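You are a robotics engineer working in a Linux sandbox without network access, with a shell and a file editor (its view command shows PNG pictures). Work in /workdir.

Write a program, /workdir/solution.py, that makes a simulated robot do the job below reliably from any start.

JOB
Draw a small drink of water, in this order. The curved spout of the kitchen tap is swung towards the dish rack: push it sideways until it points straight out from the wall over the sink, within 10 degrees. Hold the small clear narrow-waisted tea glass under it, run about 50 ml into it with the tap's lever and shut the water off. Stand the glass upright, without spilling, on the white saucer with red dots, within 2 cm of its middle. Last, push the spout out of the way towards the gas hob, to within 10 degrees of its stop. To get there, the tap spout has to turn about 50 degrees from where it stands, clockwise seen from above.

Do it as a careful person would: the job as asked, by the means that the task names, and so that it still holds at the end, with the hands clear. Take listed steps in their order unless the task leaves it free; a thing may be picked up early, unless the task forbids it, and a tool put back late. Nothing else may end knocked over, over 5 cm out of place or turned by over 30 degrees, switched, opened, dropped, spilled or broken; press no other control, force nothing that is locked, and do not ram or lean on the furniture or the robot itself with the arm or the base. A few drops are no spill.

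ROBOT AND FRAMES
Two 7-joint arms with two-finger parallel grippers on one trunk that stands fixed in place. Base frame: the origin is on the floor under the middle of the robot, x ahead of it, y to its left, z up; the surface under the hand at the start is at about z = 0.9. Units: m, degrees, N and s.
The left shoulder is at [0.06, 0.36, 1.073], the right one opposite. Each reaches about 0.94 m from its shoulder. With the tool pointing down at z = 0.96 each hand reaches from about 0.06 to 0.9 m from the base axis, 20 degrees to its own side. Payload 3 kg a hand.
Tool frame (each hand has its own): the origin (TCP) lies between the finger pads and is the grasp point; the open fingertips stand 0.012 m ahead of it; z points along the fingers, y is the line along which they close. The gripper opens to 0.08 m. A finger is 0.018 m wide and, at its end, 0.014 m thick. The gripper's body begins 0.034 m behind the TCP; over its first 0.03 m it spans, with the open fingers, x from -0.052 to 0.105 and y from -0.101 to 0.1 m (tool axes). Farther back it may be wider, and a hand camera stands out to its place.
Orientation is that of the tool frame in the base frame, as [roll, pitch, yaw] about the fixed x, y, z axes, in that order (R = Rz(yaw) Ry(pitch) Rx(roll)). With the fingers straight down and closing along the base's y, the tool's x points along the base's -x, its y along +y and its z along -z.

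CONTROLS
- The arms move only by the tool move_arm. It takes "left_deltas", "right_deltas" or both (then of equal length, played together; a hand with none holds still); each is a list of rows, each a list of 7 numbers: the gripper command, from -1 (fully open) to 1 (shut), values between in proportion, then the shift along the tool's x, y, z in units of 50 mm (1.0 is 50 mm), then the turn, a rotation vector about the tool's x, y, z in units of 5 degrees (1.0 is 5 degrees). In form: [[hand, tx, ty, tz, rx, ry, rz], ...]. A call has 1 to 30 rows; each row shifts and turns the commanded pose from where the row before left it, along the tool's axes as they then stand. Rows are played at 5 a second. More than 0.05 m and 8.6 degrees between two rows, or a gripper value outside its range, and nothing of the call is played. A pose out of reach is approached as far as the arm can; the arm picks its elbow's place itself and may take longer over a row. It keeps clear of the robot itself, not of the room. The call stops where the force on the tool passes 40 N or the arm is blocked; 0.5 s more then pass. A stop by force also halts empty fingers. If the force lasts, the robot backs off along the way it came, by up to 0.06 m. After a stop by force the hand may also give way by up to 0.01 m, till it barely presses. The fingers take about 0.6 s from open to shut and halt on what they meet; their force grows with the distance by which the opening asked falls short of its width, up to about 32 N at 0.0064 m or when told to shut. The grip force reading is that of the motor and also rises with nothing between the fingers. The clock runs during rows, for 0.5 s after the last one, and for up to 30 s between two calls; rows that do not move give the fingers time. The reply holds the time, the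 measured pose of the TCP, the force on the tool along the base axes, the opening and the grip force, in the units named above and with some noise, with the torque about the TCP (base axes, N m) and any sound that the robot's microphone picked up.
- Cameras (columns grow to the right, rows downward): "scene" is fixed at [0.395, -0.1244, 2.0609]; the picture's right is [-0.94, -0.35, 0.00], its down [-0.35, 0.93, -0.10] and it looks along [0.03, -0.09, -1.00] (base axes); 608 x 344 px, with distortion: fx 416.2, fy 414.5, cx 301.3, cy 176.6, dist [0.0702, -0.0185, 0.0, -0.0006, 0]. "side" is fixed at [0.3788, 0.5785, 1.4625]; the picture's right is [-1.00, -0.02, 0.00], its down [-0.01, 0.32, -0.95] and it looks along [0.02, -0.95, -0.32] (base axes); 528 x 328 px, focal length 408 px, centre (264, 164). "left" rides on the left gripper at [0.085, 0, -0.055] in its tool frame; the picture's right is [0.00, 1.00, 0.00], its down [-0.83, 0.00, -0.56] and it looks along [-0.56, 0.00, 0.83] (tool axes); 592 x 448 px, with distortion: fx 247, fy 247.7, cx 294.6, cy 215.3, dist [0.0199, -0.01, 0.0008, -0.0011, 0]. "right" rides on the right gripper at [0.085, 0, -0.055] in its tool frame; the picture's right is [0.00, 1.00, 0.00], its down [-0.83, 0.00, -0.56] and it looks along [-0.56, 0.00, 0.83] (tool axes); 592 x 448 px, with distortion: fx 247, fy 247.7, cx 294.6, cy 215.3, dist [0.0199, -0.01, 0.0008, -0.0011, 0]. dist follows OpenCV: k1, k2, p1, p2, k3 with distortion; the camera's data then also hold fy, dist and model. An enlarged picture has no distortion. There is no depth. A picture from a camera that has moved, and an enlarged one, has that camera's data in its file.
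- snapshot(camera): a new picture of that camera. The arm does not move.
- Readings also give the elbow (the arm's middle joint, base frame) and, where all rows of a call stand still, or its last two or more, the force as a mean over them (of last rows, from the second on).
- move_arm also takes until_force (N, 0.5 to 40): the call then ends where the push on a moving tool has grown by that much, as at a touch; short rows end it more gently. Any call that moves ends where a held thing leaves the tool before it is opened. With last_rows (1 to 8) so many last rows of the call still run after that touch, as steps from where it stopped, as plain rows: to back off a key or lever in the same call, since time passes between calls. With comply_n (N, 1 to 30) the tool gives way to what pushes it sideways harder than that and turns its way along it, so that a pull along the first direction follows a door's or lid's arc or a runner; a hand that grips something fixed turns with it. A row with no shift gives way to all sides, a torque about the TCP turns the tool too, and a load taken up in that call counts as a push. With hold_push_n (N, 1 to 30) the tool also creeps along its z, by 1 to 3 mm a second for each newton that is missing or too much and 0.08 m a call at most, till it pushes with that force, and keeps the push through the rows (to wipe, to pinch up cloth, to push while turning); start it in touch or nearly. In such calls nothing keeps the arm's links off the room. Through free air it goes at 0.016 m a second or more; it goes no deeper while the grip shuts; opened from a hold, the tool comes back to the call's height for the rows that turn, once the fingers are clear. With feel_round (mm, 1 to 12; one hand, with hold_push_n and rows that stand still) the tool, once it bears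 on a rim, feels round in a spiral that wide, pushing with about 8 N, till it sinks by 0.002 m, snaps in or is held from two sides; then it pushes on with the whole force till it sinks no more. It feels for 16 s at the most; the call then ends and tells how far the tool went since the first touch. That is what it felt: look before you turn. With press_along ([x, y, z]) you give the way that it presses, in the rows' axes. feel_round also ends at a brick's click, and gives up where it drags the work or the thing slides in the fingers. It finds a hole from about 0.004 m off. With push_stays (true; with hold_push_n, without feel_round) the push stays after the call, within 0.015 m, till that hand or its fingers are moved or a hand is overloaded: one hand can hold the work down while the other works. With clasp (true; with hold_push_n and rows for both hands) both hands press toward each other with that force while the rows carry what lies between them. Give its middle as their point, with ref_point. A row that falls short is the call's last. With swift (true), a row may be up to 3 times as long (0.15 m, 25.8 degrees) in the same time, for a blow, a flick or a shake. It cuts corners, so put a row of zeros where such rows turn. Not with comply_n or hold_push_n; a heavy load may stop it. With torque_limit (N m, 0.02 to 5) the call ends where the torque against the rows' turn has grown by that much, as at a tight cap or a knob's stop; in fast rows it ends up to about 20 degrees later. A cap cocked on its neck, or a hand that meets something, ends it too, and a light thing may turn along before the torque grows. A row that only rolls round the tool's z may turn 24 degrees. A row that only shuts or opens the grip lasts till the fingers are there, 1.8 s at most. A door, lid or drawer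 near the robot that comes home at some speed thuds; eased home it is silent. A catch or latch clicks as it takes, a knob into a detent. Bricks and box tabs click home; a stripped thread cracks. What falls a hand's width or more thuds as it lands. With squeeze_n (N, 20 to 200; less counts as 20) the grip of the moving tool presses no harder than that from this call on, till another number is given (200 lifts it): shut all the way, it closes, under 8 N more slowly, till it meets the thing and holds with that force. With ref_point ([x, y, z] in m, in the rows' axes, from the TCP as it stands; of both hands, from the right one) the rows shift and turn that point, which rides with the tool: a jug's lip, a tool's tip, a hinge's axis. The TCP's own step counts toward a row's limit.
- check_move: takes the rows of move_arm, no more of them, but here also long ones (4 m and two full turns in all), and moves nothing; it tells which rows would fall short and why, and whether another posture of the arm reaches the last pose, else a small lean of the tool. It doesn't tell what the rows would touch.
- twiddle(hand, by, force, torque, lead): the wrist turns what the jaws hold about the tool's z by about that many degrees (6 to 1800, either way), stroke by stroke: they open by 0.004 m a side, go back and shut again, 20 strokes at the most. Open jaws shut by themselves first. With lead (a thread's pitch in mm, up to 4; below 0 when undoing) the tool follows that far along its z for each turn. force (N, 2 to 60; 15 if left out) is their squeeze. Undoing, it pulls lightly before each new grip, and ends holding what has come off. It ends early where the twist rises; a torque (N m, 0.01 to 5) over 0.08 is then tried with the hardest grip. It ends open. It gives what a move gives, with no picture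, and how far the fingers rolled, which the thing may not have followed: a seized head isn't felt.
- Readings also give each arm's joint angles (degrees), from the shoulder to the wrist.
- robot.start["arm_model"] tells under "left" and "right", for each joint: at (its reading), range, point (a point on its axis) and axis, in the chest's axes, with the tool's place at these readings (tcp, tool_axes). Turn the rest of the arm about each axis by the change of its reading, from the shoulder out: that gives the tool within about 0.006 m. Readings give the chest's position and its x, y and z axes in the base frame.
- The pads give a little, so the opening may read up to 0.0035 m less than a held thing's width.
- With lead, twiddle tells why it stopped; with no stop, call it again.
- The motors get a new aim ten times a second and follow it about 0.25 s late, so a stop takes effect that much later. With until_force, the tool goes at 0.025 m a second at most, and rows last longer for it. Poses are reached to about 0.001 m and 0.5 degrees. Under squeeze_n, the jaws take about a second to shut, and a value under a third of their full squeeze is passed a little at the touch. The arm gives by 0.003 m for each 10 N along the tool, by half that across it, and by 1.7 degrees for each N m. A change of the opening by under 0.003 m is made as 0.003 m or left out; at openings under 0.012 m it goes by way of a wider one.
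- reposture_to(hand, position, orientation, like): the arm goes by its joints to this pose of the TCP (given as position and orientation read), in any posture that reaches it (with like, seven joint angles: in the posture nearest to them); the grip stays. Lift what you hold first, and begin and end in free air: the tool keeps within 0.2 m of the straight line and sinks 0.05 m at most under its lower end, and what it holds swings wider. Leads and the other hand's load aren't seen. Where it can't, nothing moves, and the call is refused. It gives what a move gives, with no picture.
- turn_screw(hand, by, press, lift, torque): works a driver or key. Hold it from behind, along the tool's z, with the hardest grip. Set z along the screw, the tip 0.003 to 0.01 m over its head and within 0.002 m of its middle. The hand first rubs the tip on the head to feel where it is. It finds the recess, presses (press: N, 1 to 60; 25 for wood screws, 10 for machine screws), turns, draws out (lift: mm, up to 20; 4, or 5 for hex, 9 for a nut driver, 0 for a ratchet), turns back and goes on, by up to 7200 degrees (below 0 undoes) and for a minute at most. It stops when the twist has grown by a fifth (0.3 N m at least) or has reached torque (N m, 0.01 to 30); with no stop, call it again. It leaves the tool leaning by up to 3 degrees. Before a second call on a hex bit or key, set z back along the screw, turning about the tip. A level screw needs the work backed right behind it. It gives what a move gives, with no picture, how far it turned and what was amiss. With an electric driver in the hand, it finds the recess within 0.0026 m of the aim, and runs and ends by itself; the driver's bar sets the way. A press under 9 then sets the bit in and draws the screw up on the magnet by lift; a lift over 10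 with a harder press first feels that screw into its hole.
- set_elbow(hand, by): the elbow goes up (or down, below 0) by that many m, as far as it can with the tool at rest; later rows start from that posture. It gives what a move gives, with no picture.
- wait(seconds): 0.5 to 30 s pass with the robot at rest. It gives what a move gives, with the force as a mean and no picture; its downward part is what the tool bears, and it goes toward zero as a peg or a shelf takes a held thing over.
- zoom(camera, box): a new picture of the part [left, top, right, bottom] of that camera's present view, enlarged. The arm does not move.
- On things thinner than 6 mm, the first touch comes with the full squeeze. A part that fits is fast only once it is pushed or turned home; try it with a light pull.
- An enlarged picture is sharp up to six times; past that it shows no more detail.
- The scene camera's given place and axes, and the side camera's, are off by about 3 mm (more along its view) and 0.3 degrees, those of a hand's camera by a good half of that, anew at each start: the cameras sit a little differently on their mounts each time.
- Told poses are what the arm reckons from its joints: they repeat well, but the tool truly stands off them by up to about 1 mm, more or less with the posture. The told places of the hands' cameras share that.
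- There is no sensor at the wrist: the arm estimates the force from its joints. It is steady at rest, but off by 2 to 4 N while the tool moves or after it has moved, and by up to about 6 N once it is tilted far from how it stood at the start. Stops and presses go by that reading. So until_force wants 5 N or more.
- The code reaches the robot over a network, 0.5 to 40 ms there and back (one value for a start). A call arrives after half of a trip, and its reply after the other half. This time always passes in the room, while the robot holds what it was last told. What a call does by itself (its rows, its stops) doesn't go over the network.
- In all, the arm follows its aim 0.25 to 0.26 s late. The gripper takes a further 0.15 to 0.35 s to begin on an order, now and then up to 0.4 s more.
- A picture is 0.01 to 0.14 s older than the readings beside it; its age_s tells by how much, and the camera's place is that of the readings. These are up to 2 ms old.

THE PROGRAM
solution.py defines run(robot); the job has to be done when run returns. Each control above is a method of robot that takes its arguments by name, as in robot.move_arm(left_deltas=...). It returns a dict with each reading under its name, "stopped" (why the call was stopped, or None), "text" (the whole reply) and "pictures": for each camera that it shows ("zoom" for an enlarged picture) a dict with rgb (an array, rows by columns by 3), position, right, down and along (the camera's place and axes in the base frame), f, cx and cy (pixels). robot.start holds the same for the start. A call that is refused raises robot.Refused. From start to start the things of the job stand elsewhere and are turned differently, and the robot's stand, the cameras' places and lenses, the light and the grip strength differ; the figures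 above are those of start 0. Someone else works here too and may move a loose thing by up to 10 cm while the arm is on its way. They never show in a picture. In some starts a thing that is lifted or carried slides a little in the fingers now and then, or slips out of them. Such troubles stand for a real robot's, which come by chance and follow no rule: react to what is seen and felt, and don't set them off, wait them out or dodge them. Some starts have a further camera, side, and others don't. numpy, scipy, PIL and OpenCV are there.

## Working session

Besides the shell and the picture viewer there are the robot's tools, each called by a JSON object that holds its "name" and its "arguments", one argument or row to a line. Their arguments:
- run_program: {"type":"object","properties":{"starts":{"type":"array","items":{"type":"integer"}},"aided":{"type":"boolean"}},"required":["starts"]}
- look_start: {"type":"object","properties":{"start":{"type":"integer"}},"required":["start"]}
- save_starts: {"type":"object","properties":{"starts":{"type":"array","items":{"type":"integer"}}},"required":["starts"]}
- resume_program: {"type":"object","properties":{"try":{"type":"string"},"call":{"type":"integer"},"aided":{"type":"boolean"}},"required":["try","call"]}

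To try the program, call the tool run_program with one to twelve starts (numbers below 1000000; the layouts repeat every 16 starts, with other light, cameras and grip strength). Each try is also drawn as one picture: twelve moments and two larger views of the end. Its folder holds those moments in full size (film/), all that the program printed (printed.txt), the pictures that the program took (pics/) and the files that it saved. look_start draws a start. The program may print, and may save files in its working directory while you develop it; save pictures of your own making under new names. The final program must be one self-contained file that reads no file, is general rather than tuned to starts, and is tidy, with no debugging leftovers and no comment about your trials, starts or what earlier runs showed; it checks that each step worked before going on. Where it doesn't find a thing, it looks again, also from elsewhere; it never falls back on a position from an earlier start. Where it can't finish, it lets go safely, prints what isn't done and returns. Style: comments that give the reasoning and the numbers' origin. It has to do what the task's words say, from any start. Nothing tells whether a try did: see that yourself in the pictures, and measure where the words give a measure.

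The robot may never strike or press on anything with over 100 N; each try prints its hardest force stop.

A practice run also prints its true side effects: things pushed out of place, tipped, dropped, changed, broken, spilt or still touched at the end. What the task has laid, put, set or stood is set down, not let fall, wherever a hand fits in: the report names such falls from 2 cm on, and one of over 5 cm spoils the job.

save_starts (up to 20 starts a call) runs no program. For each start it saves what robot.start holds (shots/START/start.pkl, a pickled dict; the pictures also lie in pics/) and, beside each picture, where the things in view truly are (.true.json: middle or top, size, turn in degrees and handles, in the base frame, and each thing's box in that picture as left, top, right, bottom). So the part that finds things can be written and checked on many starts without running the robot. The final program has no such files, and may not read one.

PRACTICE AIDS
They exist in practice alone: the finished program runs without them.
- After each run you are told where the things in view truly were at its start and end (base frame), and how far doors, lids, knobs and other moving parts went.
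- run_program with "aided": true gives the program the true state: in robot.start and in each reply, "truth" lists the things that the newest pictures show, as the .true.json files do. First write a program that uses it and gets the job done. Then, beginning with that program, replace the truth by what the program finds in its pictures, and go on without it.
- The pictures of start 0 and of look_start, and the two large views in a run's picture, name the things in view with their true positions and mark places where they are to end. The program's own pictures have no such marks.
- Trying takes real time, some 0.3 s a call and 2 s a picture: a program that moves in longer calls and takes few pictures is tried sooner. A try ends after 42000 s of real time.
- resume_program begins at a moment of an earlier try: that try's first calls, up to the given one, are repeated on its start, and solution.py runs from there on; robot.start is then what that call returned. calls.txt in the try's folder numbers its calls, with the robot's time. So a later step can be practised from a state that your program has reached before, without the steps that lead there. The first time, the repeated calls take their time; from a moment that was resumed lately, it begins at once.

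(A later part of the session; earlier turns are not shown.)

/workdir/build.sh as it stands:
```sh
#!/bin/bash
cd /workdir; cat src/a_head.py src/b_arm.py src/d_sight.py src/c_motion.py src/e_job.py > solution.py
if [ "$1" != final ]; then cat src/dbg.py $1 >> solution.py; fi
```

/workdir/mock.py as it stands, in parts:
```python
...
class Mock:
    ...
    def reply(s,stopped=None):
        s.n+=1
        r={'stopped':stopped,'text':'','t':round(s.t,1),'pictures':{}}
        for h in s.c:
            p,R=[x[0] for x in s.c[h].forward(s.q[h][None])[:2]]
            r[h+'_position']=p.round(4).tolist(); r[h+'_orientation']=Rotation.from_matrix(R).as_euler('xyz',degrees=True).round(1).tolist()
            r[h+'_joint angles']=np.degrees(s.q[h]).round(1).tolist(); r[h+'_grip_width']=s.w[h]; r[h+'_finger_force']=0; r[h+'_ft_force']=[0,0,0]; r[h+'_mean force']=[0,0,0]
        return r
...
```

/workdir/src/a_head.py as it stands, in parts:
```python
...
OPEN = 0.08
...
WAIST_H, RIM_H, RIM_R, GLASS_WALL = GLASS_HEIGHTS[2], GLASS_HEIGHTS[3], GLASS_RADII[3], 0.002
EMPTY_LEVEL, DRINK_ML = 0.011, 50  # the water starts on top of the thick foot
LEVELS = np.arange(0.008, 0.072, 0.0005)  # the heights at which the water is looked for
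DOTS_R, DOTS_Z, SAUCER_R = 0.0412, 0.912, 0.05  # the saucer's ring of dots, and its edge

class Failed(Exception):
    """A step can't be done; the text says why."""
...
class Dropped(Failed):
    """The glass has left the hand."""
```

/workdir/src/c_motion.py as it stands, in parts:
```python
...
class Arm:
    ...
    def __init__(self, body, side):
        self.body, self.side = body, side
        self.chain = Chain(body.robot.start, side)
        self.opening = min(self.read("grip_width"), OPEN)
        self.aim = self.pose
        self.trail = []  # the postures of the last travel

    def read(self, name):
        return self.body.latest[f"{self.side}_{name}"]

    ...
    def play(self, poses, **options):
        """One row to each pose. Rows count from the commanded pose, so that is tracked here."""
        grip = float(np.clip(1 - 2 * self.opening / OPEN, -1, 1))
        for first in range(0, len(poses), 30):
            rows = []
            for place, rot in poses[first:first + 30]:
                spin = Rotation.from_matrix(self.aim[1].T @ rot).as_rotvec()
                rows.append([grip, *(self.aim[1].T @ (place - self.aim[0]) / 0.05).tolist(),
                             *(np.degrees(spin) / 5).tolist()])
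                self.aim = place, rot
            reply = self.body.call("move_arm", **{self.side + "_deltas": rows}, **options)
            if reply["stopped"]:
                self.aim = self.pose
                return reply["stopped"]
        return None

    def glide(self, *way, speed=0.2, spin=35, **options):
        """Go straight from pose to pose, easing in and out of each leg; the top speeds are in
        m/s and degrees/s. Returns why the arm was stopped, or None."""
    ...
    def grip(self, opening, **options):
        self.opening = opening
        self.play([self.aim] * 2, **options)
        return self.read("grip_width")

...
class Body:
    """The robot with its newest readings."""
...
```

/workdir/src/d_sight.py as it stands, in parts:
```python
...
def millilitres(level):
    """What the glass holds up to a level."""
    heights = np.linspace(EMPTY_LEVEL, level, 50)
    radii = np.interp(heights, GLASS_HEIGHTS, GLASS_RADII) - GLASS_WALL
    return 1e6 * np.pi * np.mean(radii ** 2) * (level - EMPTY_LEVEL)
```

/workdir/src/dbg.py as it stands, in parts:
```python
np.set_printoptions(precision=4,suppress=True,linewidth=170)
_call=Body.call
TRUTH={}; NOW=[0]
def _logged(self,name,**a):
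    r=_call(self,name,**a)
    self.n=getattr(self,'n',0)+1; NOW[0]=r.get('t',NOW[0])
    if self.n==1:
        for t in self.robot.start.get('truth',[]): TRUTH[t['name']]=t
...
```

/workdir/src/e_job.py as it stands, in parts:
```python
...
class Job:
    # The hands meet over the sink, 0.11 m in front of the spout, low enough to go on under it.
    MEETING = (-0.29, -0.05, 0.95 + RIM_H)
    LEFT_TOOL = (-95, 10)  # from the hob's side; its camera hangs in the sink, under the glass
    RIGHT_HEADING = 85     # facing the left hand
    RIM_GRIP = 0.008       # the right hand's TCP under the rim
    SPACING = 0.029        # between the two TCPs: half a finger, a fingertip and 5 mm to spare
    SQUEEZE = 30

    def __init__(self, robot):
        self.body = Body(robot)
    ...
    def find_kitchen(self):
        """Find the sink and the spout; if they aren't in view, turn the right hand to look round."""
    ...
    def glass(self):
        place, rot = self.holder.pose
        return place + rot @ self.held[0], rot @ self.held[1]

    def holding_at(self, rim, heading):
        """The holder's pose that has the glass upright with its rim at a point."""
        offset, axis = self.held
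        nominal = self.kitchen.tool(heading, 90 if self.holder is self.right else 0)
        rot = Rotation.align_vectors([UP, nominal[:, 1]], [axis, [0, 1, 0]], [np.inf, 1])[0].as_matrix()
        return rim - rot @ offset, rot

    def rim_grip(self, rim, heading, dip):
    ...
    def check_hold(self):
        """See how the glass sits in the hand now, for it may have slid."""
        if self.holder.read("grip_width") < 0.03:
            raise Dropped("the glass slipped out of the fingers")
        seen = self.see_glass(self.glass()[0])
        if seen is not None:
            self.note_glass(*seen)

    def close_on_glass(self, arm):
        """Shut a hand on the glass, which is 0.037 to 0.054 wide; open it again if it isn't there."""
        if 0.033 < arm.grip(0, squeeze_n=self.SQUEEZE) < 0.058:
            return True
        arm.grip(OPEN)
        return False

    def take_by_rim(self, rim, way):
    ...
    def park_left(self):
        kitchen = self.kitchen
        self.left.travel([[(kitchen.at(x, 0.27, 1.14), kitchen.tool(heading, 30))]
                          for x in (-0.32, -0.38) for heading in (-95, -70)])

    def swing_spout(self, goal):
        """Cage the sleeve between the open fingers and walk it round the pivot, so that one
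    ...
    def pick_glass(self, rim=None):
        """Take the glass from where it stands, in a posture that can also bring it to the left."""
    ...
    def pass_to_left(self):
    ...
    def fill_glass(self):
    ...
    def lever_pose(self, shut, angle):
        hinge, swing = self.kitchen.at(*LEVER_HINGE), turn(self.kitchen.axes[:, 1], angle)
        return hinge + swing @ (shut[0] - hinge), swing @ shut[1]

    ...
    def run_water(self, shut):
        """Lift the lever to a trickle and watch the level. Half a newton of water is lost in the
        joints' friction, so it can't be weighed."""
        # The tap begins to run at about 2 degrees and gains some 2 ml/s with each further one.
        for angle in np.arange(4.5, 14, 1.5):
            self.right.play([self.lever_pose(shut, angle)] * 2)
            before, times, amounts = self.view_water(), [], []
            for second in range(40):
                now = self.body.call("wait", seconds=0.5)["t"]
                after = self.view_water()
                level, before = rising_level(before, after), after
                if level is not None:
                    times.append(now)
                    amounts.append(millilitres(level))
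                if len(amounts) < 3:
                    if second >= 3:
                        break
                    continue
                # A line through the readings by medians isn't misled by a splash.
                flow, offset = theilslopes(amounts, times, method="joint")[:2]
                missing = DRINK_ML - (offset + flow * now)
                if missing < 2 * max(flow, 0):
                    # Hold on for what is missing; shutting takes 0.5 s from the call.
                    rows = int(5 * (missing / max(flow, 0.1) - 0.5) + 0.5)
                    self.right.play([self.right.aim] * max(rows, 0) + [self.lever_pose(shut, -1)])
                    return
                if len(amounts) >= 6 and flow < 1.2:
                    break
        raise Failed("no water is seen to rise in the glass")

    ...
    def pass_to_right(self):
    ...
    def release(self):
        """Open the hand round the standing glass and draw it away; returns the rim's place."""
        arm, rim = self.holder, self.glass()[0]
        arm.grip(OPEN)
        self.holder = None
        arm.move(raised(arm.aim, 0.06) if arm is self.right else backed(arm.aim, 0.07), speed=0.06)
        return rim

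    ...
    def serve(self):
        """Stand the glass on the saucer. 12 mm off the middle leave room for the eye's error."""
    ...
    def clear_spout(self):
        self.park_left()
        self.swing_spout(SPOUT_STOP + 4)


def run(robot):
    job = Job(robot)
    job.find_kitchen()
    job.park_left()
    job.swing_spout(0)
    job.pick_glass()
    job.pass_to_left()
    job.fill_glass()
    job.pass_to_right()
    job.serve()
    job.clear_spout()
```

{"name": "run_program", "arguments": {
  "starts": [0,4,5],
  "aided": true
}}

```text
start 0: the program ran to its end; ended at 146 s after 95 calls; force stops 0; side effects: tea glass tipped; spilled 37 ml or g; spilled 4 ml, which were soaked up; tea glass is still touched; something was spilt; picture: runs/019_start0/film.png
truly, at the start (base frame, m): tap spout middle [0.638, -0.173, 1.117], turned to 50.0 degrees (shut -35.0, open 50.0); tea glass middle [0.407, -0.568, 0.943], turned 173.0 degrees; tea saucer middle [0.288, -0.326, 0.908], turned -161.0 degrees; glass wall cupboard door middle [0.478, -0.321, 1.754], turned to 0.0 degrees (shut 0.0, open 92.0); serving spoon middle [0.53, -0.521, 1.005], turned 119.0 degrees; silk posy in foam middle [0.69, 0.16, 1.026], turned -90.0 degrees; lace pot middle [0.69, 0.158, 0.963], turned -90.0 degrees
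truly, at the end (base frame, m): tap spout middle [0.604, -0.103, 1.117], turned to 2.0 degrees (shut -35.0, open 50.0); tea glass middle [0.247, 0.038, 1.103], turned -83.0 degrees; tea saucer middle [0.288, -0.326, 0.908], turned -161.0 degrees; blue dish cloth middle [0.324, 0.217, 0.916], its own corners [[0.237, 0.247, 0.901], [0.285, 0.146, 0.902], [0.404, 0.129, 0.901], [0.364, 0.329, 0.924]], 51% lying open; serving spoon middle [0.53, -0.521, 1.005], turned 119.0 degrees; serving spoon middle [0.552, -0.556, 1.003], turned -82.0 degrees; serving spoon middle [0.574, -0.524, 1.009], turned 34.0 degrees; cutlery cup middle [0.55, -0.535, 0.967], turned -90.0 degrees; blue patterned glass middle [0.13, -0.82, 0.963], turned -133.0 degrees; jar of pepper paste middle [0.58, -0.4, 0.95], turned -94.0 degrees; yoghurt tub middle [0.38, -0.852, 1.006], turned -90.0 degrees; yoghurt tub middle [0.38, -0.852, 0.972], turned -90.0 degrees; blue patterned glass middle [0.05, -0.82, 0.963], turned -40.0 degrees
truly, parts that move: tap spout turns from -35 (shut) to 50 (open) degrees: 50 at the start, 0.3 to 50 on the way, 2 at the end; glass wall cupboard door turns from 0 (shut) to 92 (open) degrees: 0 at the start, 0 to 0 on the way, 0 at the end; back left hob knob turns from 0 (shut) to 160 (open) degrees: 0 at the start, 0 to 0 on the way, 0 at the end; front left hob knob turns from 0 (shut) to 160 (open) degrees: 0 at the start, 0 to 0 on the way, 0 at the end; front right hob knob turns from 0 (shut) to 160 (open) degrees: 0 at the start, 0 to 0 on the way, 0 at the end; back right hob knob turns from 0 (shut) to 160 (open) degrees: 0 at the start, 0 to 0 on the way, 0 at the end; kitchen tap lever turns from 0 (shut) to 48 (open) degrees: -0 at the start, -0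 to 4.2 on the way, -0 at the end; soap pump slides from 0 (shut) to 14 (open) mm: -0 at the start, -0 to -0 on the way, -0 at the end
_level (99.0, None, None, 0.0) 0.00
#77 100.4 move r [0.6149, -0.1731, 0.9702] F [-1.7, -1.2, 1.0] w 0.0398 0.1 q [-47, 17, 67, 136, 35, 10, -14]  ([0.519, -0.102, 0.979], 1)  
#78 102.2 move r [0.593, -0.2011, 1.0188] F [-2.2, 1.4, 0.1] w 0.0398 0.1 q [-92, 9, 108, 139, 42, 19, -17]  ([0.519, -0.102, 0.979], 1)  
#79 104.0 repo r [0.6273, -0.2209, 1.1041] F [-3.6, -0.2, 1.5] w 0.0398 0.0 q [-94, 18, 115, 139, 46, -4, -11] dq 0.2 ([0.518, -0.102, 0.979], 1)  
#80 105.3 repo r [0.6286, -0.2727, 1.1969] F [-1.6, 1.0, 2.0] w 0.0398 0.1 q [-97, 28, 122, 140, 50, -27, -6] dq 1.0 ([0.519, -0.102, 0.979], 1)  
#81 106.8 repo r [0.624, -0.221, 1.0385] F [-1.7, -0.4, 0.2] w 0.0398 0.0 q [-78, 11, 98, 138, 54, 2, -16] dq 2.3 ([0.519, -0.102, 0.979], 1)  
#82 108.3 repo r [0.5942, -0.2007, 1.0206] F [-2.0, -0.5, -1.4] w 0.0398 0.0 q [-57, -7, 72, 136, 61, 31, -28] dq 4.2 ([0.519, -0.102, 0.979], 1)  
#83 110.2 repo r [0.5522, -0.303, 1.0763] F [-0.8, -0.8, -1.2] w 0.0398 0.1 q [-52, -35, 58, 145, 57, 37, -19] dq 2.5 ([0.518, -0.102, 0.979], 1)  
#84 111.9 repo r [0.4754, -0.3579, 1.1822] F [-1.7, 0.7, 0.5] w 0.0398 0.1 q [-48, -65, 45, 154, 54, 44, -11] dq 3.0 ([0.519, -0.102, 0.979], 1)  
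#85 113.5 repo r [0.4591, -0.308, 1.1408] F [-3.7, 0.1, 0.3] w 0.0398 0.0 q [-46, -65, 48, 152, 49, 57, -45] dq 3.5 ([0.519, -0.102, 0.979], 1)  
#86 115.1 repo r [0.4283, -0.2664, 1.0997] F [-3.3, 0.5, -1.2] w 0.0398 0.0 q [-48, -66, 52, 149, 47, 74, -82] dq 4.2 ([0.519, -0.102, 0.979], 1)  
#87 116.6 repo r [0.382, -0.279, 1.1067] F [0.3, -0.5, -1.3] w 0.0398 0.1 q [-53, -64, 45, 147, 47, 95, -115] dq 4.9 ([0.519, -0.102, 0.979], 1)  
#88 118.5 repo r [0.2481, -0.4984, 1.1897] F [0.3, 0.5, 1.1] w 0.0398 0.0 q [-81, -69, 24, 147, 22, 100, -68] dq 3.8 ([0.519, -0.102, 0.979], 1)  
#89 119.2 move r [0.2484, -0.4982, 1.1905] F [-0.8, -0.2, 0.6] w 0.0398 0.1 q [-81, -69, 24, 147, 22, 100, -68]  ([0.519, -0.102, 0.979], 1)  
#90 125.8 move l [0.3566, -0.0654, 1.0855] F [-0.6, 0.3, -3.6] w 0.0377 32.1 q [18, -14, 23, 148, 113, 63, -138]  ([0.355, -0.068, 1.081], 1)  
#91 129.1 move l [0.2492, 0.041, 1.0994] F [-1.2, 1.4, -1.1] w 0.0377 31.6 q [45, -48, -4, 174, 104, 53, -130]  ([0.248, 0.038, 1.095], 1)  
#92 135.7 move l [0.2501, 0.0415, 1.0994] F [-1.2, -0.3, -2.1] w 0.0377 31.8 q [50, -48, -9, 174, 103, 49, -60]  ([0.245, 0.038, 1.098], 69)  
#93 141.4 move l [0.2497, 0.0414, 1.0995] F [-0.1, -0.3, -2.4] w 0.0377 32.4 q [56, -49, -14, 173, 102, 45, 9]  ([0.247, 0.037, 1.103], 136)

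start 4: the program ran to its end; ended at 141 s after 92 calls; force stops 0; side effects: tea glass tipped; spilled 36 ml or g; spilled 4 ml, which were soaked up; tea glass is still touched; something was spilt; picture: runs/019_start4/film.png
truly, at the start (base frame, m): tap spout middle [0.638, -0.223, 1.117], turned to 50.0 degrees (shut -35.0, open 50.0); tea glass middle [0.335, -0.478, 0.943], turned -122.0 degrees; tea saucer middle [0.321, -0.604, 0.908], turned 171.0 degrees; serving spoon middle [0.53, -0.571, 1.005], turned 119.0 degrees; serving spoon middle [0.574, -0.574, 1.009], turned 34.0 degrees; serving spoon middle [0.552, -0.606, 1.003], turned -82.0 degrees; cutlery cup middle [0.55, -0.585, 0.967], turned -90.0 degrees; glass wall cupboard door middle [0.478, -0.371, 1.754], turned to 0.0 degrees (shut 0.0, open 92.0); jar of pepper paste middle [0.58, -0.45, 0.95], turned -94.0 degrees
truly, at the end (base frame, m): tap spout middle [0.604, -0.155, 1.117], turned to 3.2 degrees (shut -35.0, open 50.0); tea glass middle [0.25, -0.008, 1.105], turned -12.0 degrees; tea saucer middle [0.321, -0.604, 0.908], turned 171.0 degrees; blue dish cloth middle [0.324, 0.167, 0.916], its own corners [[0.237, 0.197, 0.901], [0.285, 0.097, 0.902], [0.404, 0.079, 0.901], [0.364, 0.279, 0.924]], 51% lying open; serving spoon middle [0.53, -0.571, 1.005], turned 119.0 degrees; serving spoon middle [0.552, -0.606, 1.003], turned -82.0 degrees; serving spoon middle [0.574, -0.574, 1.009], turned 34.0 degrees; cutlery cup middle [0.55, -0.585, 0.967], turned -90.0 degrees; back left hob knob middle [0.47, 0.325, 0.97], turned to 0.0 degrees (shut 0.0, open 160.0); blue patterned glass middle [0.13, -0.87, 0.963], turned -133.0 degrees; jar of pepper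 paste middle [0.58, -0.45, 0.95], turned -94.0 degrees; yoghurt tub middle [0.38, -0.902, 1.006], turned -90.0 degrees; yoghurt tub middle [0.38, -0.902, 0.972], turned -90.0 degrees; blue patterned glass middle [0.05, -0.87, 0.963], turned -40.0 degrees
truly, parts that move: tap spout turns from -35 (shut) to 50 (open) degrees: 50 at the start, 0.7 to 50 on the way, 3.2 at the end; glass wall cupboard door turns from 0 (shut) to 92 (open) degrees: 0 at the start, 0 to 0 on the way, 0 at the end; front left hob knob turns from 0 (shut) to 160 (open) degrees: 0 at the start, 0 to 0 on the way, 0 at the end; hob spark button slides from 0 (shut) to 3 (open) mm: -0 at the start, -0 to -0 on the way, -0 at the end; back left hob knob turns from 0 (shut) to 160 (open) degrees: 0 at the start, 0 to 0 on the way, 0 at the end; front right hob knob turns from 0 (shut) to 160 (open) degrees: 0 at the start, 0 to 0 on the way, 0 at the end; back right hob knob turns from 0 (shut) to 160 (open) degrees: 0 at the start, 0 to 0 on the way, 0 at the end; soap pump slides from 0 (shut) to 14 (open) mm: -0 at the start, -0 to -0 on the way, -0 at the end
0.151, 0.98], 0)  
   rising_level (89.7, 0.02, 11.4, 4.5) 0.00
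   rising_level (90.8, 0.0265, 20.7, 4.5) 0.00
   rising_level (91.9, 0.032, 27.9, 4.5) 0.00
   rising_level (93.0, 0.0355, 32.1, 4.6) 0.00
   rising_level (94.1, 0.04, 37.2, 4.6) 0.00
   rising_level (95.2, 0.0455, 42.8, 4.6) 0.00
#72 96.8 move r [0.6168, -0.2232, 0.9716] F [-1.6, -1.9, 4.4] w 0.0138 30.2 q [120, -18, -106, 137, 35, 13, -18]  ([0.517, -0.151, 0.98], 0)  
== shut_water
#73 97.5 move r [0.6168, -0.2232, 0.9716] F [-2.9, -2.5, 3.5] w 0.0137 29.7 q [120, -18, -106, 137, 35, 13, -18]  ([0.516, -0.151, 0.98], 0)  
   rising_level (100.1, None, None, 0.0) 0.00
#78 102.0 move r [0.6168, -0.2233, 0.9716] F [-0.2, 1.2, 1.0] w 0.0397 0.1 q [120, -18, -106, 137, 35, 13, -18]  ([0.516, -0.151, 0.98], 0)  
#79 103.7 move r [0.595, -0.2506, 1.0193] F [-0.5, 1.9, -0.1] w 0.0397 0.1 q [82, -13, -72, 140, 36, 21, -18]  ([0.516, -0.151, 0.98], 0)  
#80 104.5 repo r [0.5967, -0.2508, 1.0209] F [-1.1, 1.4, 0.7] w 0.0397 0.0 q [82, -13, -72, 139, 35, 23, -17] dq 1.2 ([0.516, -0.151, 0.98], 0)  
#81 106.0 repo r [0.5779, -0.3344, 1.0889] F [-0.5, 1.8, 1.1] w 0.0397 0.0 q [55, -28, -54, 145, 20, 23, -12] dq 3.0 ([0.516, -0.152, 0.98], 0)  
#82 108.2 repo r [0.5284, -0.4276, 1.1924] F [0.5, -0.3, 1.4] w 0.0397 0.0 q [30, -44, -40, 150, 1, 22, -4] dq 1.1 ([0.516, -0.152, 0.98], 0)  
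#83 110.3 repo r [0.4571, -0.3401, 1.1545] F [0.8, 0.4, 2.0] w 0.0397 0.0 q [42, -55, -42, 152, -13, 49, -28] dq 1.9 ([0.516, -0.151, 0.98], 0)  
#84 111.7 repo r [0.3801, -0.3272, 1.1097] F [1.1, 2.2, 0.4] w 0.0397 0.0 q [54, -66, -45, 153, -28, 75, -52] dq 2.2 ([0.516, -0.151, 0.98], 0)  
#85 113.8 repo r [0.2504, -0.5481, 1.19] F [1.4, 1.9, -0.5] w 0.0397 0.1 q [7, -66, -29, 144, -27, 99, -10] dq 2.2 ([0.516, -0.151, 0.98], 0)  
#86 114.5 move r [0.2505, -0.548, 1.19] F [1.3, 1.7, -0.6] w 0.0397 0.0 q [7, -66, -29, 144, -27, 99, -10]  ([0.516, -0.151, 0.98], 0)  
#87 121.0 move l [0.3588, -0.116, 1.0868] F [0.6, -1.5, 1.3] w 0.0376 30.0 q [9, -8, 37, 141, 116, 57, -136]  ([0.359, -0.114, 1.081], 0)  
#88 124.4 move l [0.2528, -0.0083, 1.0999] F [0.7, -1.4, 1.0] w 0.0376 29.5 q [17, -43, 29, 168, 117, 68, -124]  ([0.253, -0.006, 1.094], 0)  
#89 131.0 move l [0.253, -0.0079, 1.0999] F [-0.6, 0.8, 1.3] w 0.0376 29.9 q [26, -40, 21, 168, 115, 63, -56]  ([0.248, -0.006, 1.098], 70)  
#90 136.7 move l [0.2527, -0.0082, 1.1002] F [-0.1, 0.2, 1.4] w 0.0374 29.9 q [34, -39, 14, 167, 115, 58, 11]  ([0.25, -0.008, 1.105], 135)

start 5: the program ran to its end; ended at 140 s after 96 calls; force stops 0; side effects: tea glass tipped; spilled 41 ml or g; spilled 4 ml, which were soaked up; tea glass is still touched; something was spilt; picture: runs/019_start5/film.png
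truly, at the start (base frame, m): tap spout middle [0.688, -0.173, 1.117], turned to 50.0 degrees (shut -35.0, open 50.0); tea glass middle [0.413, -0.634, 0.943], turned 53.0 degrees; tea saucer middle [0.303, -0.569, 0.908], turned -92.0 degrees; glass wall cupboard door middle [0.528, -0.321, 1.754], turned to 0.0 degrees (shut 0.0, open 92.0); corner wall cupboard door middle [0.528, -0.612, 1.754], turned to 0.0 degrees (shut 0.0, open 92.0); serving spoon middle [0.58, -0.521, 1.005], turned 119.0 degrees; serving spoon middle [0.624, -0.524, 1.009], turned 34.0 degrees; serving spoon middle [0.602, -0.556, 1.003], turned -82.0 degrees
truly, at the end (base frame, m): tap spout middle [0.654, -0.106, 1.117], turned to 3.4 degrees (shut -35.0, open 50.0); tea glass middle [0.297, 0.038, 1.105], turned 75.0 degrees; tea saucer middle [0.303, -0.569, 0.908], turned -92.0 degrees; blue dish cloth middle [0.374, 0.217, 0.916], its own corners [[0.287, 0.247, 0.901], [0.335, 0.147, 0.902], [0.454, 0.129, 0.901], [0.414, 0.329, 0.924]], 51% lying open; serving spoon middle [0.58, -0.521, 1.005], turned 119.0 degrees; serving spoon middle [0.602, -0.556, 1.003], turned -82.0 degrees; serving spoon middle [0.624, -0.524, 1.009], turned 34.0 degrees; cutlery cup middle [0.6, -0.535, 0.967], turned -90.0 degrees; blue patterned glass middle [0.18, -0.82, 0.963], turned -133.0 degrees; yoghurt tub middle [0.43, -0.852, 1.006], turned -90.0 degrees; jar of pepper paste middle [0.63, -0.4, 0.95], turned -94.0 degrees; yoghurt tub middle [0.43, -0.852, 0.972], turned -90.0 degrees; blue patterned glass middle [0.1, -0.82, 0.963], turned -40.0 degrees
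truly, parts that move: tap spout turns from -35 (shut) to 50 (open) degrees: 50 at the start, 2.5 to 50 on the way, 3.4 at the end; glass wall cupboard door turns from 0 (shut) to 92 (open) degrees: 0 at the start, 0 to 0 on the way, 0 at the end; corner wall cupboard door turns from 0 (shut) to 92 (open) degrees: 0 at the start, 0 to 0 on the way, 0 at the end; hob spark button slides from 0 (shut) to 3 (open) mm: -0 at the start, -0 to -0 on the way, -0 at the end; front left hob knob turns from 0 (shut) to 160 (open) degrees: 0 at the start, 0 to 0 on the way, 0 at the end; back left hob knob turns from 0 (shut) to 160 (open) degrees: 0 at the start, 0 to 0 on the way, 0 at the end; front right hob knob turns from 0 (shut) to 160 (open) degrees: 0 at the start, 0 to 0 on the way, 0 at the end; back right hob knob turns from 0 (shut) to 160 (open) degrees: 0 at the start, 0 to 0 on the way, 0 at the end
40, 26, -14]  ([0.567, -0.106, 0.98], 0)  
   rising_level (89.4, 0.0165, 6.6, 4.0) 0.00
   rising_level (90.5, 0.0205, 12.1, 4.0) 0.00
   rising_level (91.5, 0.0235, 16.5, 4.1) 0.00
   rising_level (92.6, 0.0275, 22.1, 4.1) 0.00
   rising_level (93.6, 0.03, 25.4, 4.1) 0.00
   rising_level (94.6, 0.0335, 29.8, 4.1) 0.00
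   rising_level (95.7, 0.039, 36.1, 4.1) 0.00
   rising_level (96.7, 0.0415, 38.8, 4.1) 0.00
   rising_level (97.7, 0.046, 43.2, 4.1) 0.00
#77 99.6 move r [0.6664, -0.1733, 0.9723] F [-0.6, 5.7, 4.9] w 0.0138 28.5 q [-10, 16, 28, 124, 48, 19, -23]  ([0.567, -0.106, 0.98], 0)  
== shut_water
#78 100.3 move r [0.6664, -0.1733, 0.9723] F [-0.4, 5.6, 4.7] w 0.0137 27.8 q [-10, 16, 28, 124, 48, 19, -23]  ([0.567, -0.106, 0.98], 0)  
   rising_level (102.8, None, None, -0.0) 0.00
#83 104.6 move r [0.6664, -0.1733, 0.9722] F [-1.3, 0.3, 0.1] w 0.0397 0.1 q [-10, 16, 28, 124, 48, 19, -23]  ([0.567, -0.106, 0.98], 0)  
#84 106.3 move r [0.645, -0.2033, 1.0187] F [-1.7, 2.3, -0.9] w 0.0397 0.1 q [-13, 6, 27, 128, 49, 26, -23]  ([0.567, -0.106, 0.98], 0)  
#85 107.1 repo r [0.6464, -0.2024, 1.0204] F [-1.7, 2.6, 0.0] w 0.0397 0.0 q [-13, 6, 26, 127, 48, 28, -21] dq 0.3 ([0.567, -0.106, 0.98], 0)  
#86 108.7 repo r [0.5474, -0.3484, 1.1158] F [-1.7, 1.9, -0.6] w 0.0397 0.1 q [0, -24, 0, 147, 18, 30, -55] dq 1.0 ([0.567, -0.106, 0.98], 0)  
#87 110.2 repo r [0.43, -0.2808, 1.1071] F [-0.4, 0.2, 0.5] w 0.0397 0.1 q [24, -35, -14, 147, 1, 63, -73] dq 0.3 ([0.567, -0.106, 0.98], 0)  
#88 111.5 repo r [0.3896, -0.4054, 1.1513] F [-1.7, 1.9, 0.7] w 0.0397 0.1 q [6, -44, -13, 146, -4, 75, -46] dq 0.3 ([0.567, -0.106, 0.98], 0)  
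#89 113.0 repo r [0.3009, -0.5014, 1.1905] F [0.6, 1.0, 0.1] w 0.0397 0.0 q [-13, -53, -12, 144, -9, 88, -19] dq 0.3 ([0.567, -0.106, 0.98], 0)  
#90 113.8 move r [0.3021, -0.5007, 1.1894] F [0.2, 1.0, 0.4] w 0.0397 0.0 q [-12, -53, -12, 144, -9, 88, -19]  ([0.567, -0.106, 0.98], 0)  
#91 120.3 move l [0.408, -0.0682, 1.0867] F [-2.1, 1.2, -0.1] w 0.0379 25.3 q [2, -7, 35, 141, 108, 64, -136]  ([0.406, -0.067, 1.081], 1)  
#92 123.6 move l [0.3013, 0.0385, 1.1006] F [-0.5, 1.0, -1.3] w 0.0379 25.2 q [5, -40, 25, 167, 106, 79, -127]  ([0.3, 0.04, 1.095], 1)  
#93 130.1 move l [0.3003, 0.0384, 1.1] F [-2.3, 1.9, -0.4] w 0.0379 25.4 q [10, -39, 20, 167, 106, 76, -57]  ([0.295, 0.039, 1.099], 69)  
#94 135.8 move l [0.3005, 0.0387, 1.1005] F [-3.2, 0.9, -0.1] w 0.0377 23.9 q [14, -38, 16, 167, 104, 73, 11]  ([0.297, 0.038, 1.105], 135)
```

```bash
cd /workdir && for r in 011 012 013; do echo $r; grep -E "^a " runs/${r}_start0/printed.txt | cut -c1-120; grep -o "time.sleep([0-9.]*)" runs/${r}_start0/solution.py | tr '\n' ' '; grep -n "to(" runs/${r}_start0/solution.py | tail -2 | cut -c1-220; done; grep -E "rising|w 0.01" runs/019_start0/printed.txt | cut -c1-100;  for s in 0 4 5; do grep -E "w 0.01" runs/019_start$s/printed.txt | sed -n '2,3p' | cut -c1-50; grep find_rim runs/019_start$s/printed.txt | tail -1; grep -B2 "find_rim" runs/019_start$s/printed.txt | grep fit_rim | tail -1; done
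```

```text
011
a 4 70.1 [-1.3, 0.0, -1.8] L [0.0, 0.4, -1.7] 3.4
a -1 81.7 [-2.5, 1.2, 3.4] L [-0.1, 0.3, -1.7] -0.0
time.sleep(10.5) time.sleep(0.3) time.sleep(2) 56:    def to(a):
62:    b.call('snapshot',camera='left');to(4); time.sleep(10.5);b.call('snapshot',camera='left'); time.sleep(0.3); b.call('snapshot',camera='left'); to(-1)
012
a 4.5 70.1 [-3.3, -0.8, -1.7] L [0.0, 0.4, -1.7] 4.3
a -1 82.2 [-0.8, 0.2, 5.3] L [0.1, 0.4, -1.5] -0.0
time.sleep(11) time.sleep(0.3) time.sleep(2) 56:    def to(a):
62:    b.call('snapshot',camera='left');to(4.5); time.sleep(11);b.call('snapshot',camera='left'); time.sleep(0.3); b.call('snapshot',camera='left'); to(-1)
013
a 4.5 70.1 [-3.3, -0.8, -1.7] L [0.0, 0.4, -1.7] 4.3
a -1 80.2 [-2.7, 1.9, 3.6] L [0.2, 0.7, -1.8] -0.0
time.sleep(9.0) time.sleep(0.3) time.sleep(2) 56:    def to(a):
62:    b.call('snapshot',camera='left');to(4.5); time.sleep(9.0);b.call('snapshot',camera='left'); time.sleep(0.3); b.call('snapshot',camera='left'); to(-1)
#54 84.8 move r [0.6149, -0.173, 0.9711] F [-2.8, -0.2, 0.7] w 0.0139 32.2 q [-47, 17, 67, 135, 34, 
#55 85.7 move r [0.6159, -0.1731, 0.9765] F [-1.3, -0.5, -2.2] w 0.0139 31.7 q [-45, 14, 63, 133, 32
   rising_level (86.8, 0.017, 7.3, 4.1) 0.00
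   rising_level (87.9, 0.0215, 13.5, 4.1) 0.00
   rising_level (89.0, 0.026, 20.0, 4.1) 0.00
   rising_level (90.1, 0.0305, 26.0, 4.1) 0.00
   rising_level (91.2, 0.0335, 29.8, 4.1) 0.00
   rising_level (92.3, 0.038, 35.0, 4.1) 0.00
   rising_level (93.4, 0.042, 39.3, 4.2) 0.00
#71 95.7 move r [0.6148, -0.173, 0.9714] F [-3.2, -2.1, 3.9] w 0.0139 32.1 q [-47, 17, 67, 136, 36, 
#72 96.4 move r [0.6148, -0.173, 0.9714] F [-2.2, -0.9, 4.1] w 0.0139 32.1 q [-47, 17, 67, 136, 36, 
   rising_level (99.0, None, None, 0.0) 0.00
#55 85.7 move r [0.6159, -0.1731, 0.9765] F [-1.3,
#71 95.7 move r [0.6148, -0.173, 0.9714] F [-3.2, 
   find_rim (([ 0.4124, -0.1511,  1.0367]), 'err', ([0.4, 0.9, 0.2])) 0.31
   fit_rim ((([ 0.4106, -0.1489,  1.0367]), 'err', ([-1.4,  3.1,  0.2])), 'tilt 0.3', 0) 0.95
#58 88.6 move r [0.618, -0.2231, 0.977] F [-1.8, -
#72 96.8 move r [0.6168, -0.2232, 0.9716] F [-1.6,
   find_rim (([ 0.4127, -0.1943,  1.0369]), 'err', ([3.7, 2.7, 0.4])) 0.25
   fit_rim ((([ 0.4119, -0.1991,  1.0369]), 'err', ([ 2.9, -3.1,  0.4])), 'tilt 0.4', 0) 0.85
#57 88.4 move r [0.6675, -0.1735, 0.9777] F [-3.6,
#77 99.6 move r [0.6664, -0.1733, 0.9723] F [-0.6,
   find_rim (([ 0.4615, -0.1522,  1.035 ]), 'err', ([ 2.5, -1.2,  0.5])) 0.29
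   fit_rim ((([ 0.4607, -0.151 ,  1.035 ]), 'err', ([ 1.7, -0. ,  0.5])), 'tilt 0.2', 0) 0.94
```

View /workdir/runs/019_start5/film.png

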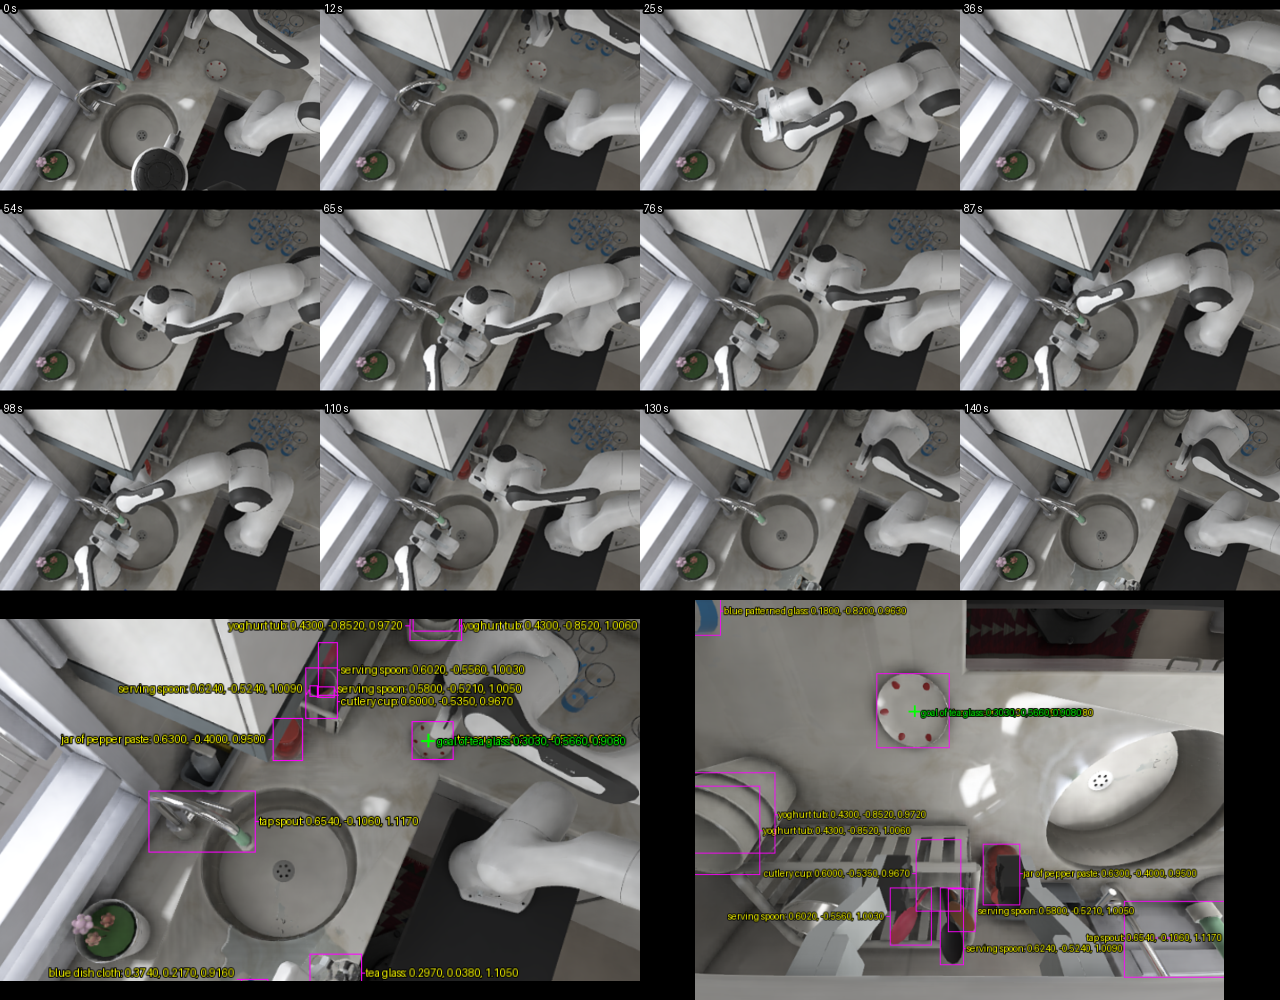

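```bash
cd /workdir && python3 - <<'EOF'
p='src/d_sight.py'; s=open(p).read()
s=s.replace("return 1e6 * np.pi * np.mean","return GAUGE * 1e6 * np.pi * np.mean"); open(p,'w').write(s)
p='src/a_head.py'; s=open(p).read()
s=s.replace("on top of the thick foot\n","on top of the thick foot\nGAUGE = 0.85  # measured by volume, the glass holds this share of what its outline suggests\n"); open(p,'w').write(s)

p='src/c_motion.py'; s=open(p).read()
s=s.replace('''        self.trail = []  # the postures of the last travel
''','''        self.trail = []  # the postures of the last travel
        self.has_glass = False
''')
s=s.replace('''            if reply["stopped"]:
                self.aim = self.pose
                return reply["stopped"]
''','''            if reply["stopped"]:
                self.aim = self.pose
            if self.has_glass and self.read("grip_width") < 0.03:
                raise Dropped("the glass slipped out of the fingers")
            if reply["stopped"]:
                return reply["stopped"]
''')
s=s.replace('''        self.opening = opening
        self.play(''','''        self.opening, self.has_glass = opening, False
        self.play(''')
open(p,'w').write(s)

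p='src/e_job.py'; s=open(p).read()
s=s.replace("MEETING = (-0.29,","MEETING = (-0.305,").replace("0.11 m in front","0.12 m in front")
s=s.replace('''        if self.holder.read("grip_width") < 0.03:
            raise Dropped("the glass slipped out of the fingers")
''','')
s=s.replace('''        if 0.033 < arm.grip(0, squeeze_n=self.SQUEEZE) < 0.058:
            return True
        arm.grip(OPEN)
        return False
''','''        arm.has_glass = 0.033 < arm.grip(0, squeeze_n=self.SQUEEZE) < 0.058
        if not arm.has_glass:
            arm.grip(OPEN)
        return arm.has_glass
''')
s=s.replace('''                    self.right.play([self.right.aim] * max(rows, 0) + [self.lever_pose(shut, -1)])
''','''                    self.right.play([self.right.aim] * max(rows, 0) + [self.lever_pose(shut, -1)])
                    self.filled = True
''')
old=s[s.index("def run(robot):"):]
s=s.replace("\n\n"+old,'''
    def draw_drink(self):
        """Fetch, fill and serve the glass. If it slips out and still stands, take it up again."""
        for attempt in range(3):
            try:
                self.pick_glass()
                if not self.filled:
                    self.pass_to_left()
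                    self.fill_glass()
                    self.pass_to_right()
                self.serve()
                return
            except Dropped as trouble:
                print(f"Trouble: {trouble}; looking for it.")
                self.release()
                self.park_left()
        raise Failed("the glass keeps slipping out")


def run(robot):
    job = Job(robot)
    job.find_kitchen()
    job.park_left()
    job.swing_spout(0)
    job.draw_drink()
    job.clear_spout()
''')
open(p,'w').write(s)

p='src/dbg.py'; s=open(p).read()
s=s.replace("_call=Body.call\n","""_call=Body.call
_say=print
def print(*a):
    with open('log.txt','a') as f: _say(*a,file=f)
    if a and str(a[0]).startswith(('Trouble','Not done','  MOVED','STOP')): _say(*a)
""")
s=s.replace("    return r\nBody.call","""        if r['stopped'] and 'as much as was asked' not in r['stopped'] or extra: print('STOP #%d'%self.n,r['stopped'],extra)
    return r
Body.call""")
open(p,'w').write(s)
EOF
./build.sh; (OMP_NUM_THREADS=1 python3 runmock.py 0 1 2 3 4 5 6 7 & OMP_NUM_THREADS=1 python3 runmock.py 8 9 10 11 12 13 14 15; wait)
```

```text
8 None None ok  cpu 6.2 t 134 calls 82 l1:33 r2:34 r0:36 r3:33 l0:16 r0:25 r1:36 r9:33 l1:33 r4:34
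0 None None ok  cpu 6.5 t 128 calls 77 l0:25 r3:33 r0:34 r1:30 l0:15 r0:25 r1:34 r9:10 l0:25 r4:34
1 None None ok  cpu 6.1 t 143 calls 85 l0:24 r3:33 r2:35 r13:12 l0:16 r0:25 r1:35 r4:28 l0:24 r4:33
9 None None ok  cpu 7.6 t 138 calls 83 l1:27 r3:32 r2:35 r4:33 l0:16 r0:25 r1:35 r2:28 l1:27 r4:33
2 None None ok  cpu 6.3 t 132 calls 80 l0:25 r3:33 r0:34 r12:33 l0:15 r0:25 r1:34 r9:28 l0:24 r4:34
10 None None ok  cpu 6.9 t 135 calls 81 l1:33 r2:34 r0:35 r0:33 l0:16 r0:25 r1:35 r8:33 l1:33 r4:34
3 None None ok  cpu 7.1 t 135 calls 82 l1:34 r4:34 r0:36 r3:33 l0:16 r0:25 r1:36 r0:35 l1:34 r4:34
11 None None ok  cpu 6.3 t 138 calls 83 l0:24 r3:33 r2:35 r2:22 l0:16 r0:25 r1:35 r4:31 l0:24 r4:33
4 None None ok  cpu 6.4 t 139 calls 84 l0:24 r3:33 r2:35 r6:29 l0:16 r0:25 r1:35 r9:31 l0:24 r4:33
12 None None ok  cpu 7.6 t 137 calls 82 l1:35 r4:34 r0:36 r0:36 l0:13 r0:25 r1:36 r4:35 l1:35 r4:34
5 None None ok  cpu 6.8 t 136 calls 81 l2:33 r3:33 r0:34 r0:33 l0:16 r0:25 r1:34 r9:33 l2:33 r4:34
13 None None ok  cpu 7.0 t 138 calls 83 l1:34 r4:34 r0:36 r0:34 l0:16 r0:25 r1:36 r0:34 l1:34 r4:34
6 None None ok  cpu 6.0 t 140 calls 85 l2:33 r2:34 r0:35 r13:33 l0:16 r0:25 r1:35 r2:34 l2:33 r4:34
14 None None ok  cpu 8.1 t 132 calls 80 l2:35 r4:34 r0:36 r1:33 l0:13 r0:25 r1:36 r4:33 l1:35 r4:34
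7 None None ok  cpu 7.5 t 144 calls 87 l1:33 r2:34 r0:35 r5:32 l0:16 r0:25 r1:35 r9:26 l1:33 r4:34
15 None None ok  cpu 6.5 t 143 calls 86 l0:25 r3:33 r2:35 r13:15 l0:16 r0:25 r1:35 r4:31 l0:24 r4:33
```

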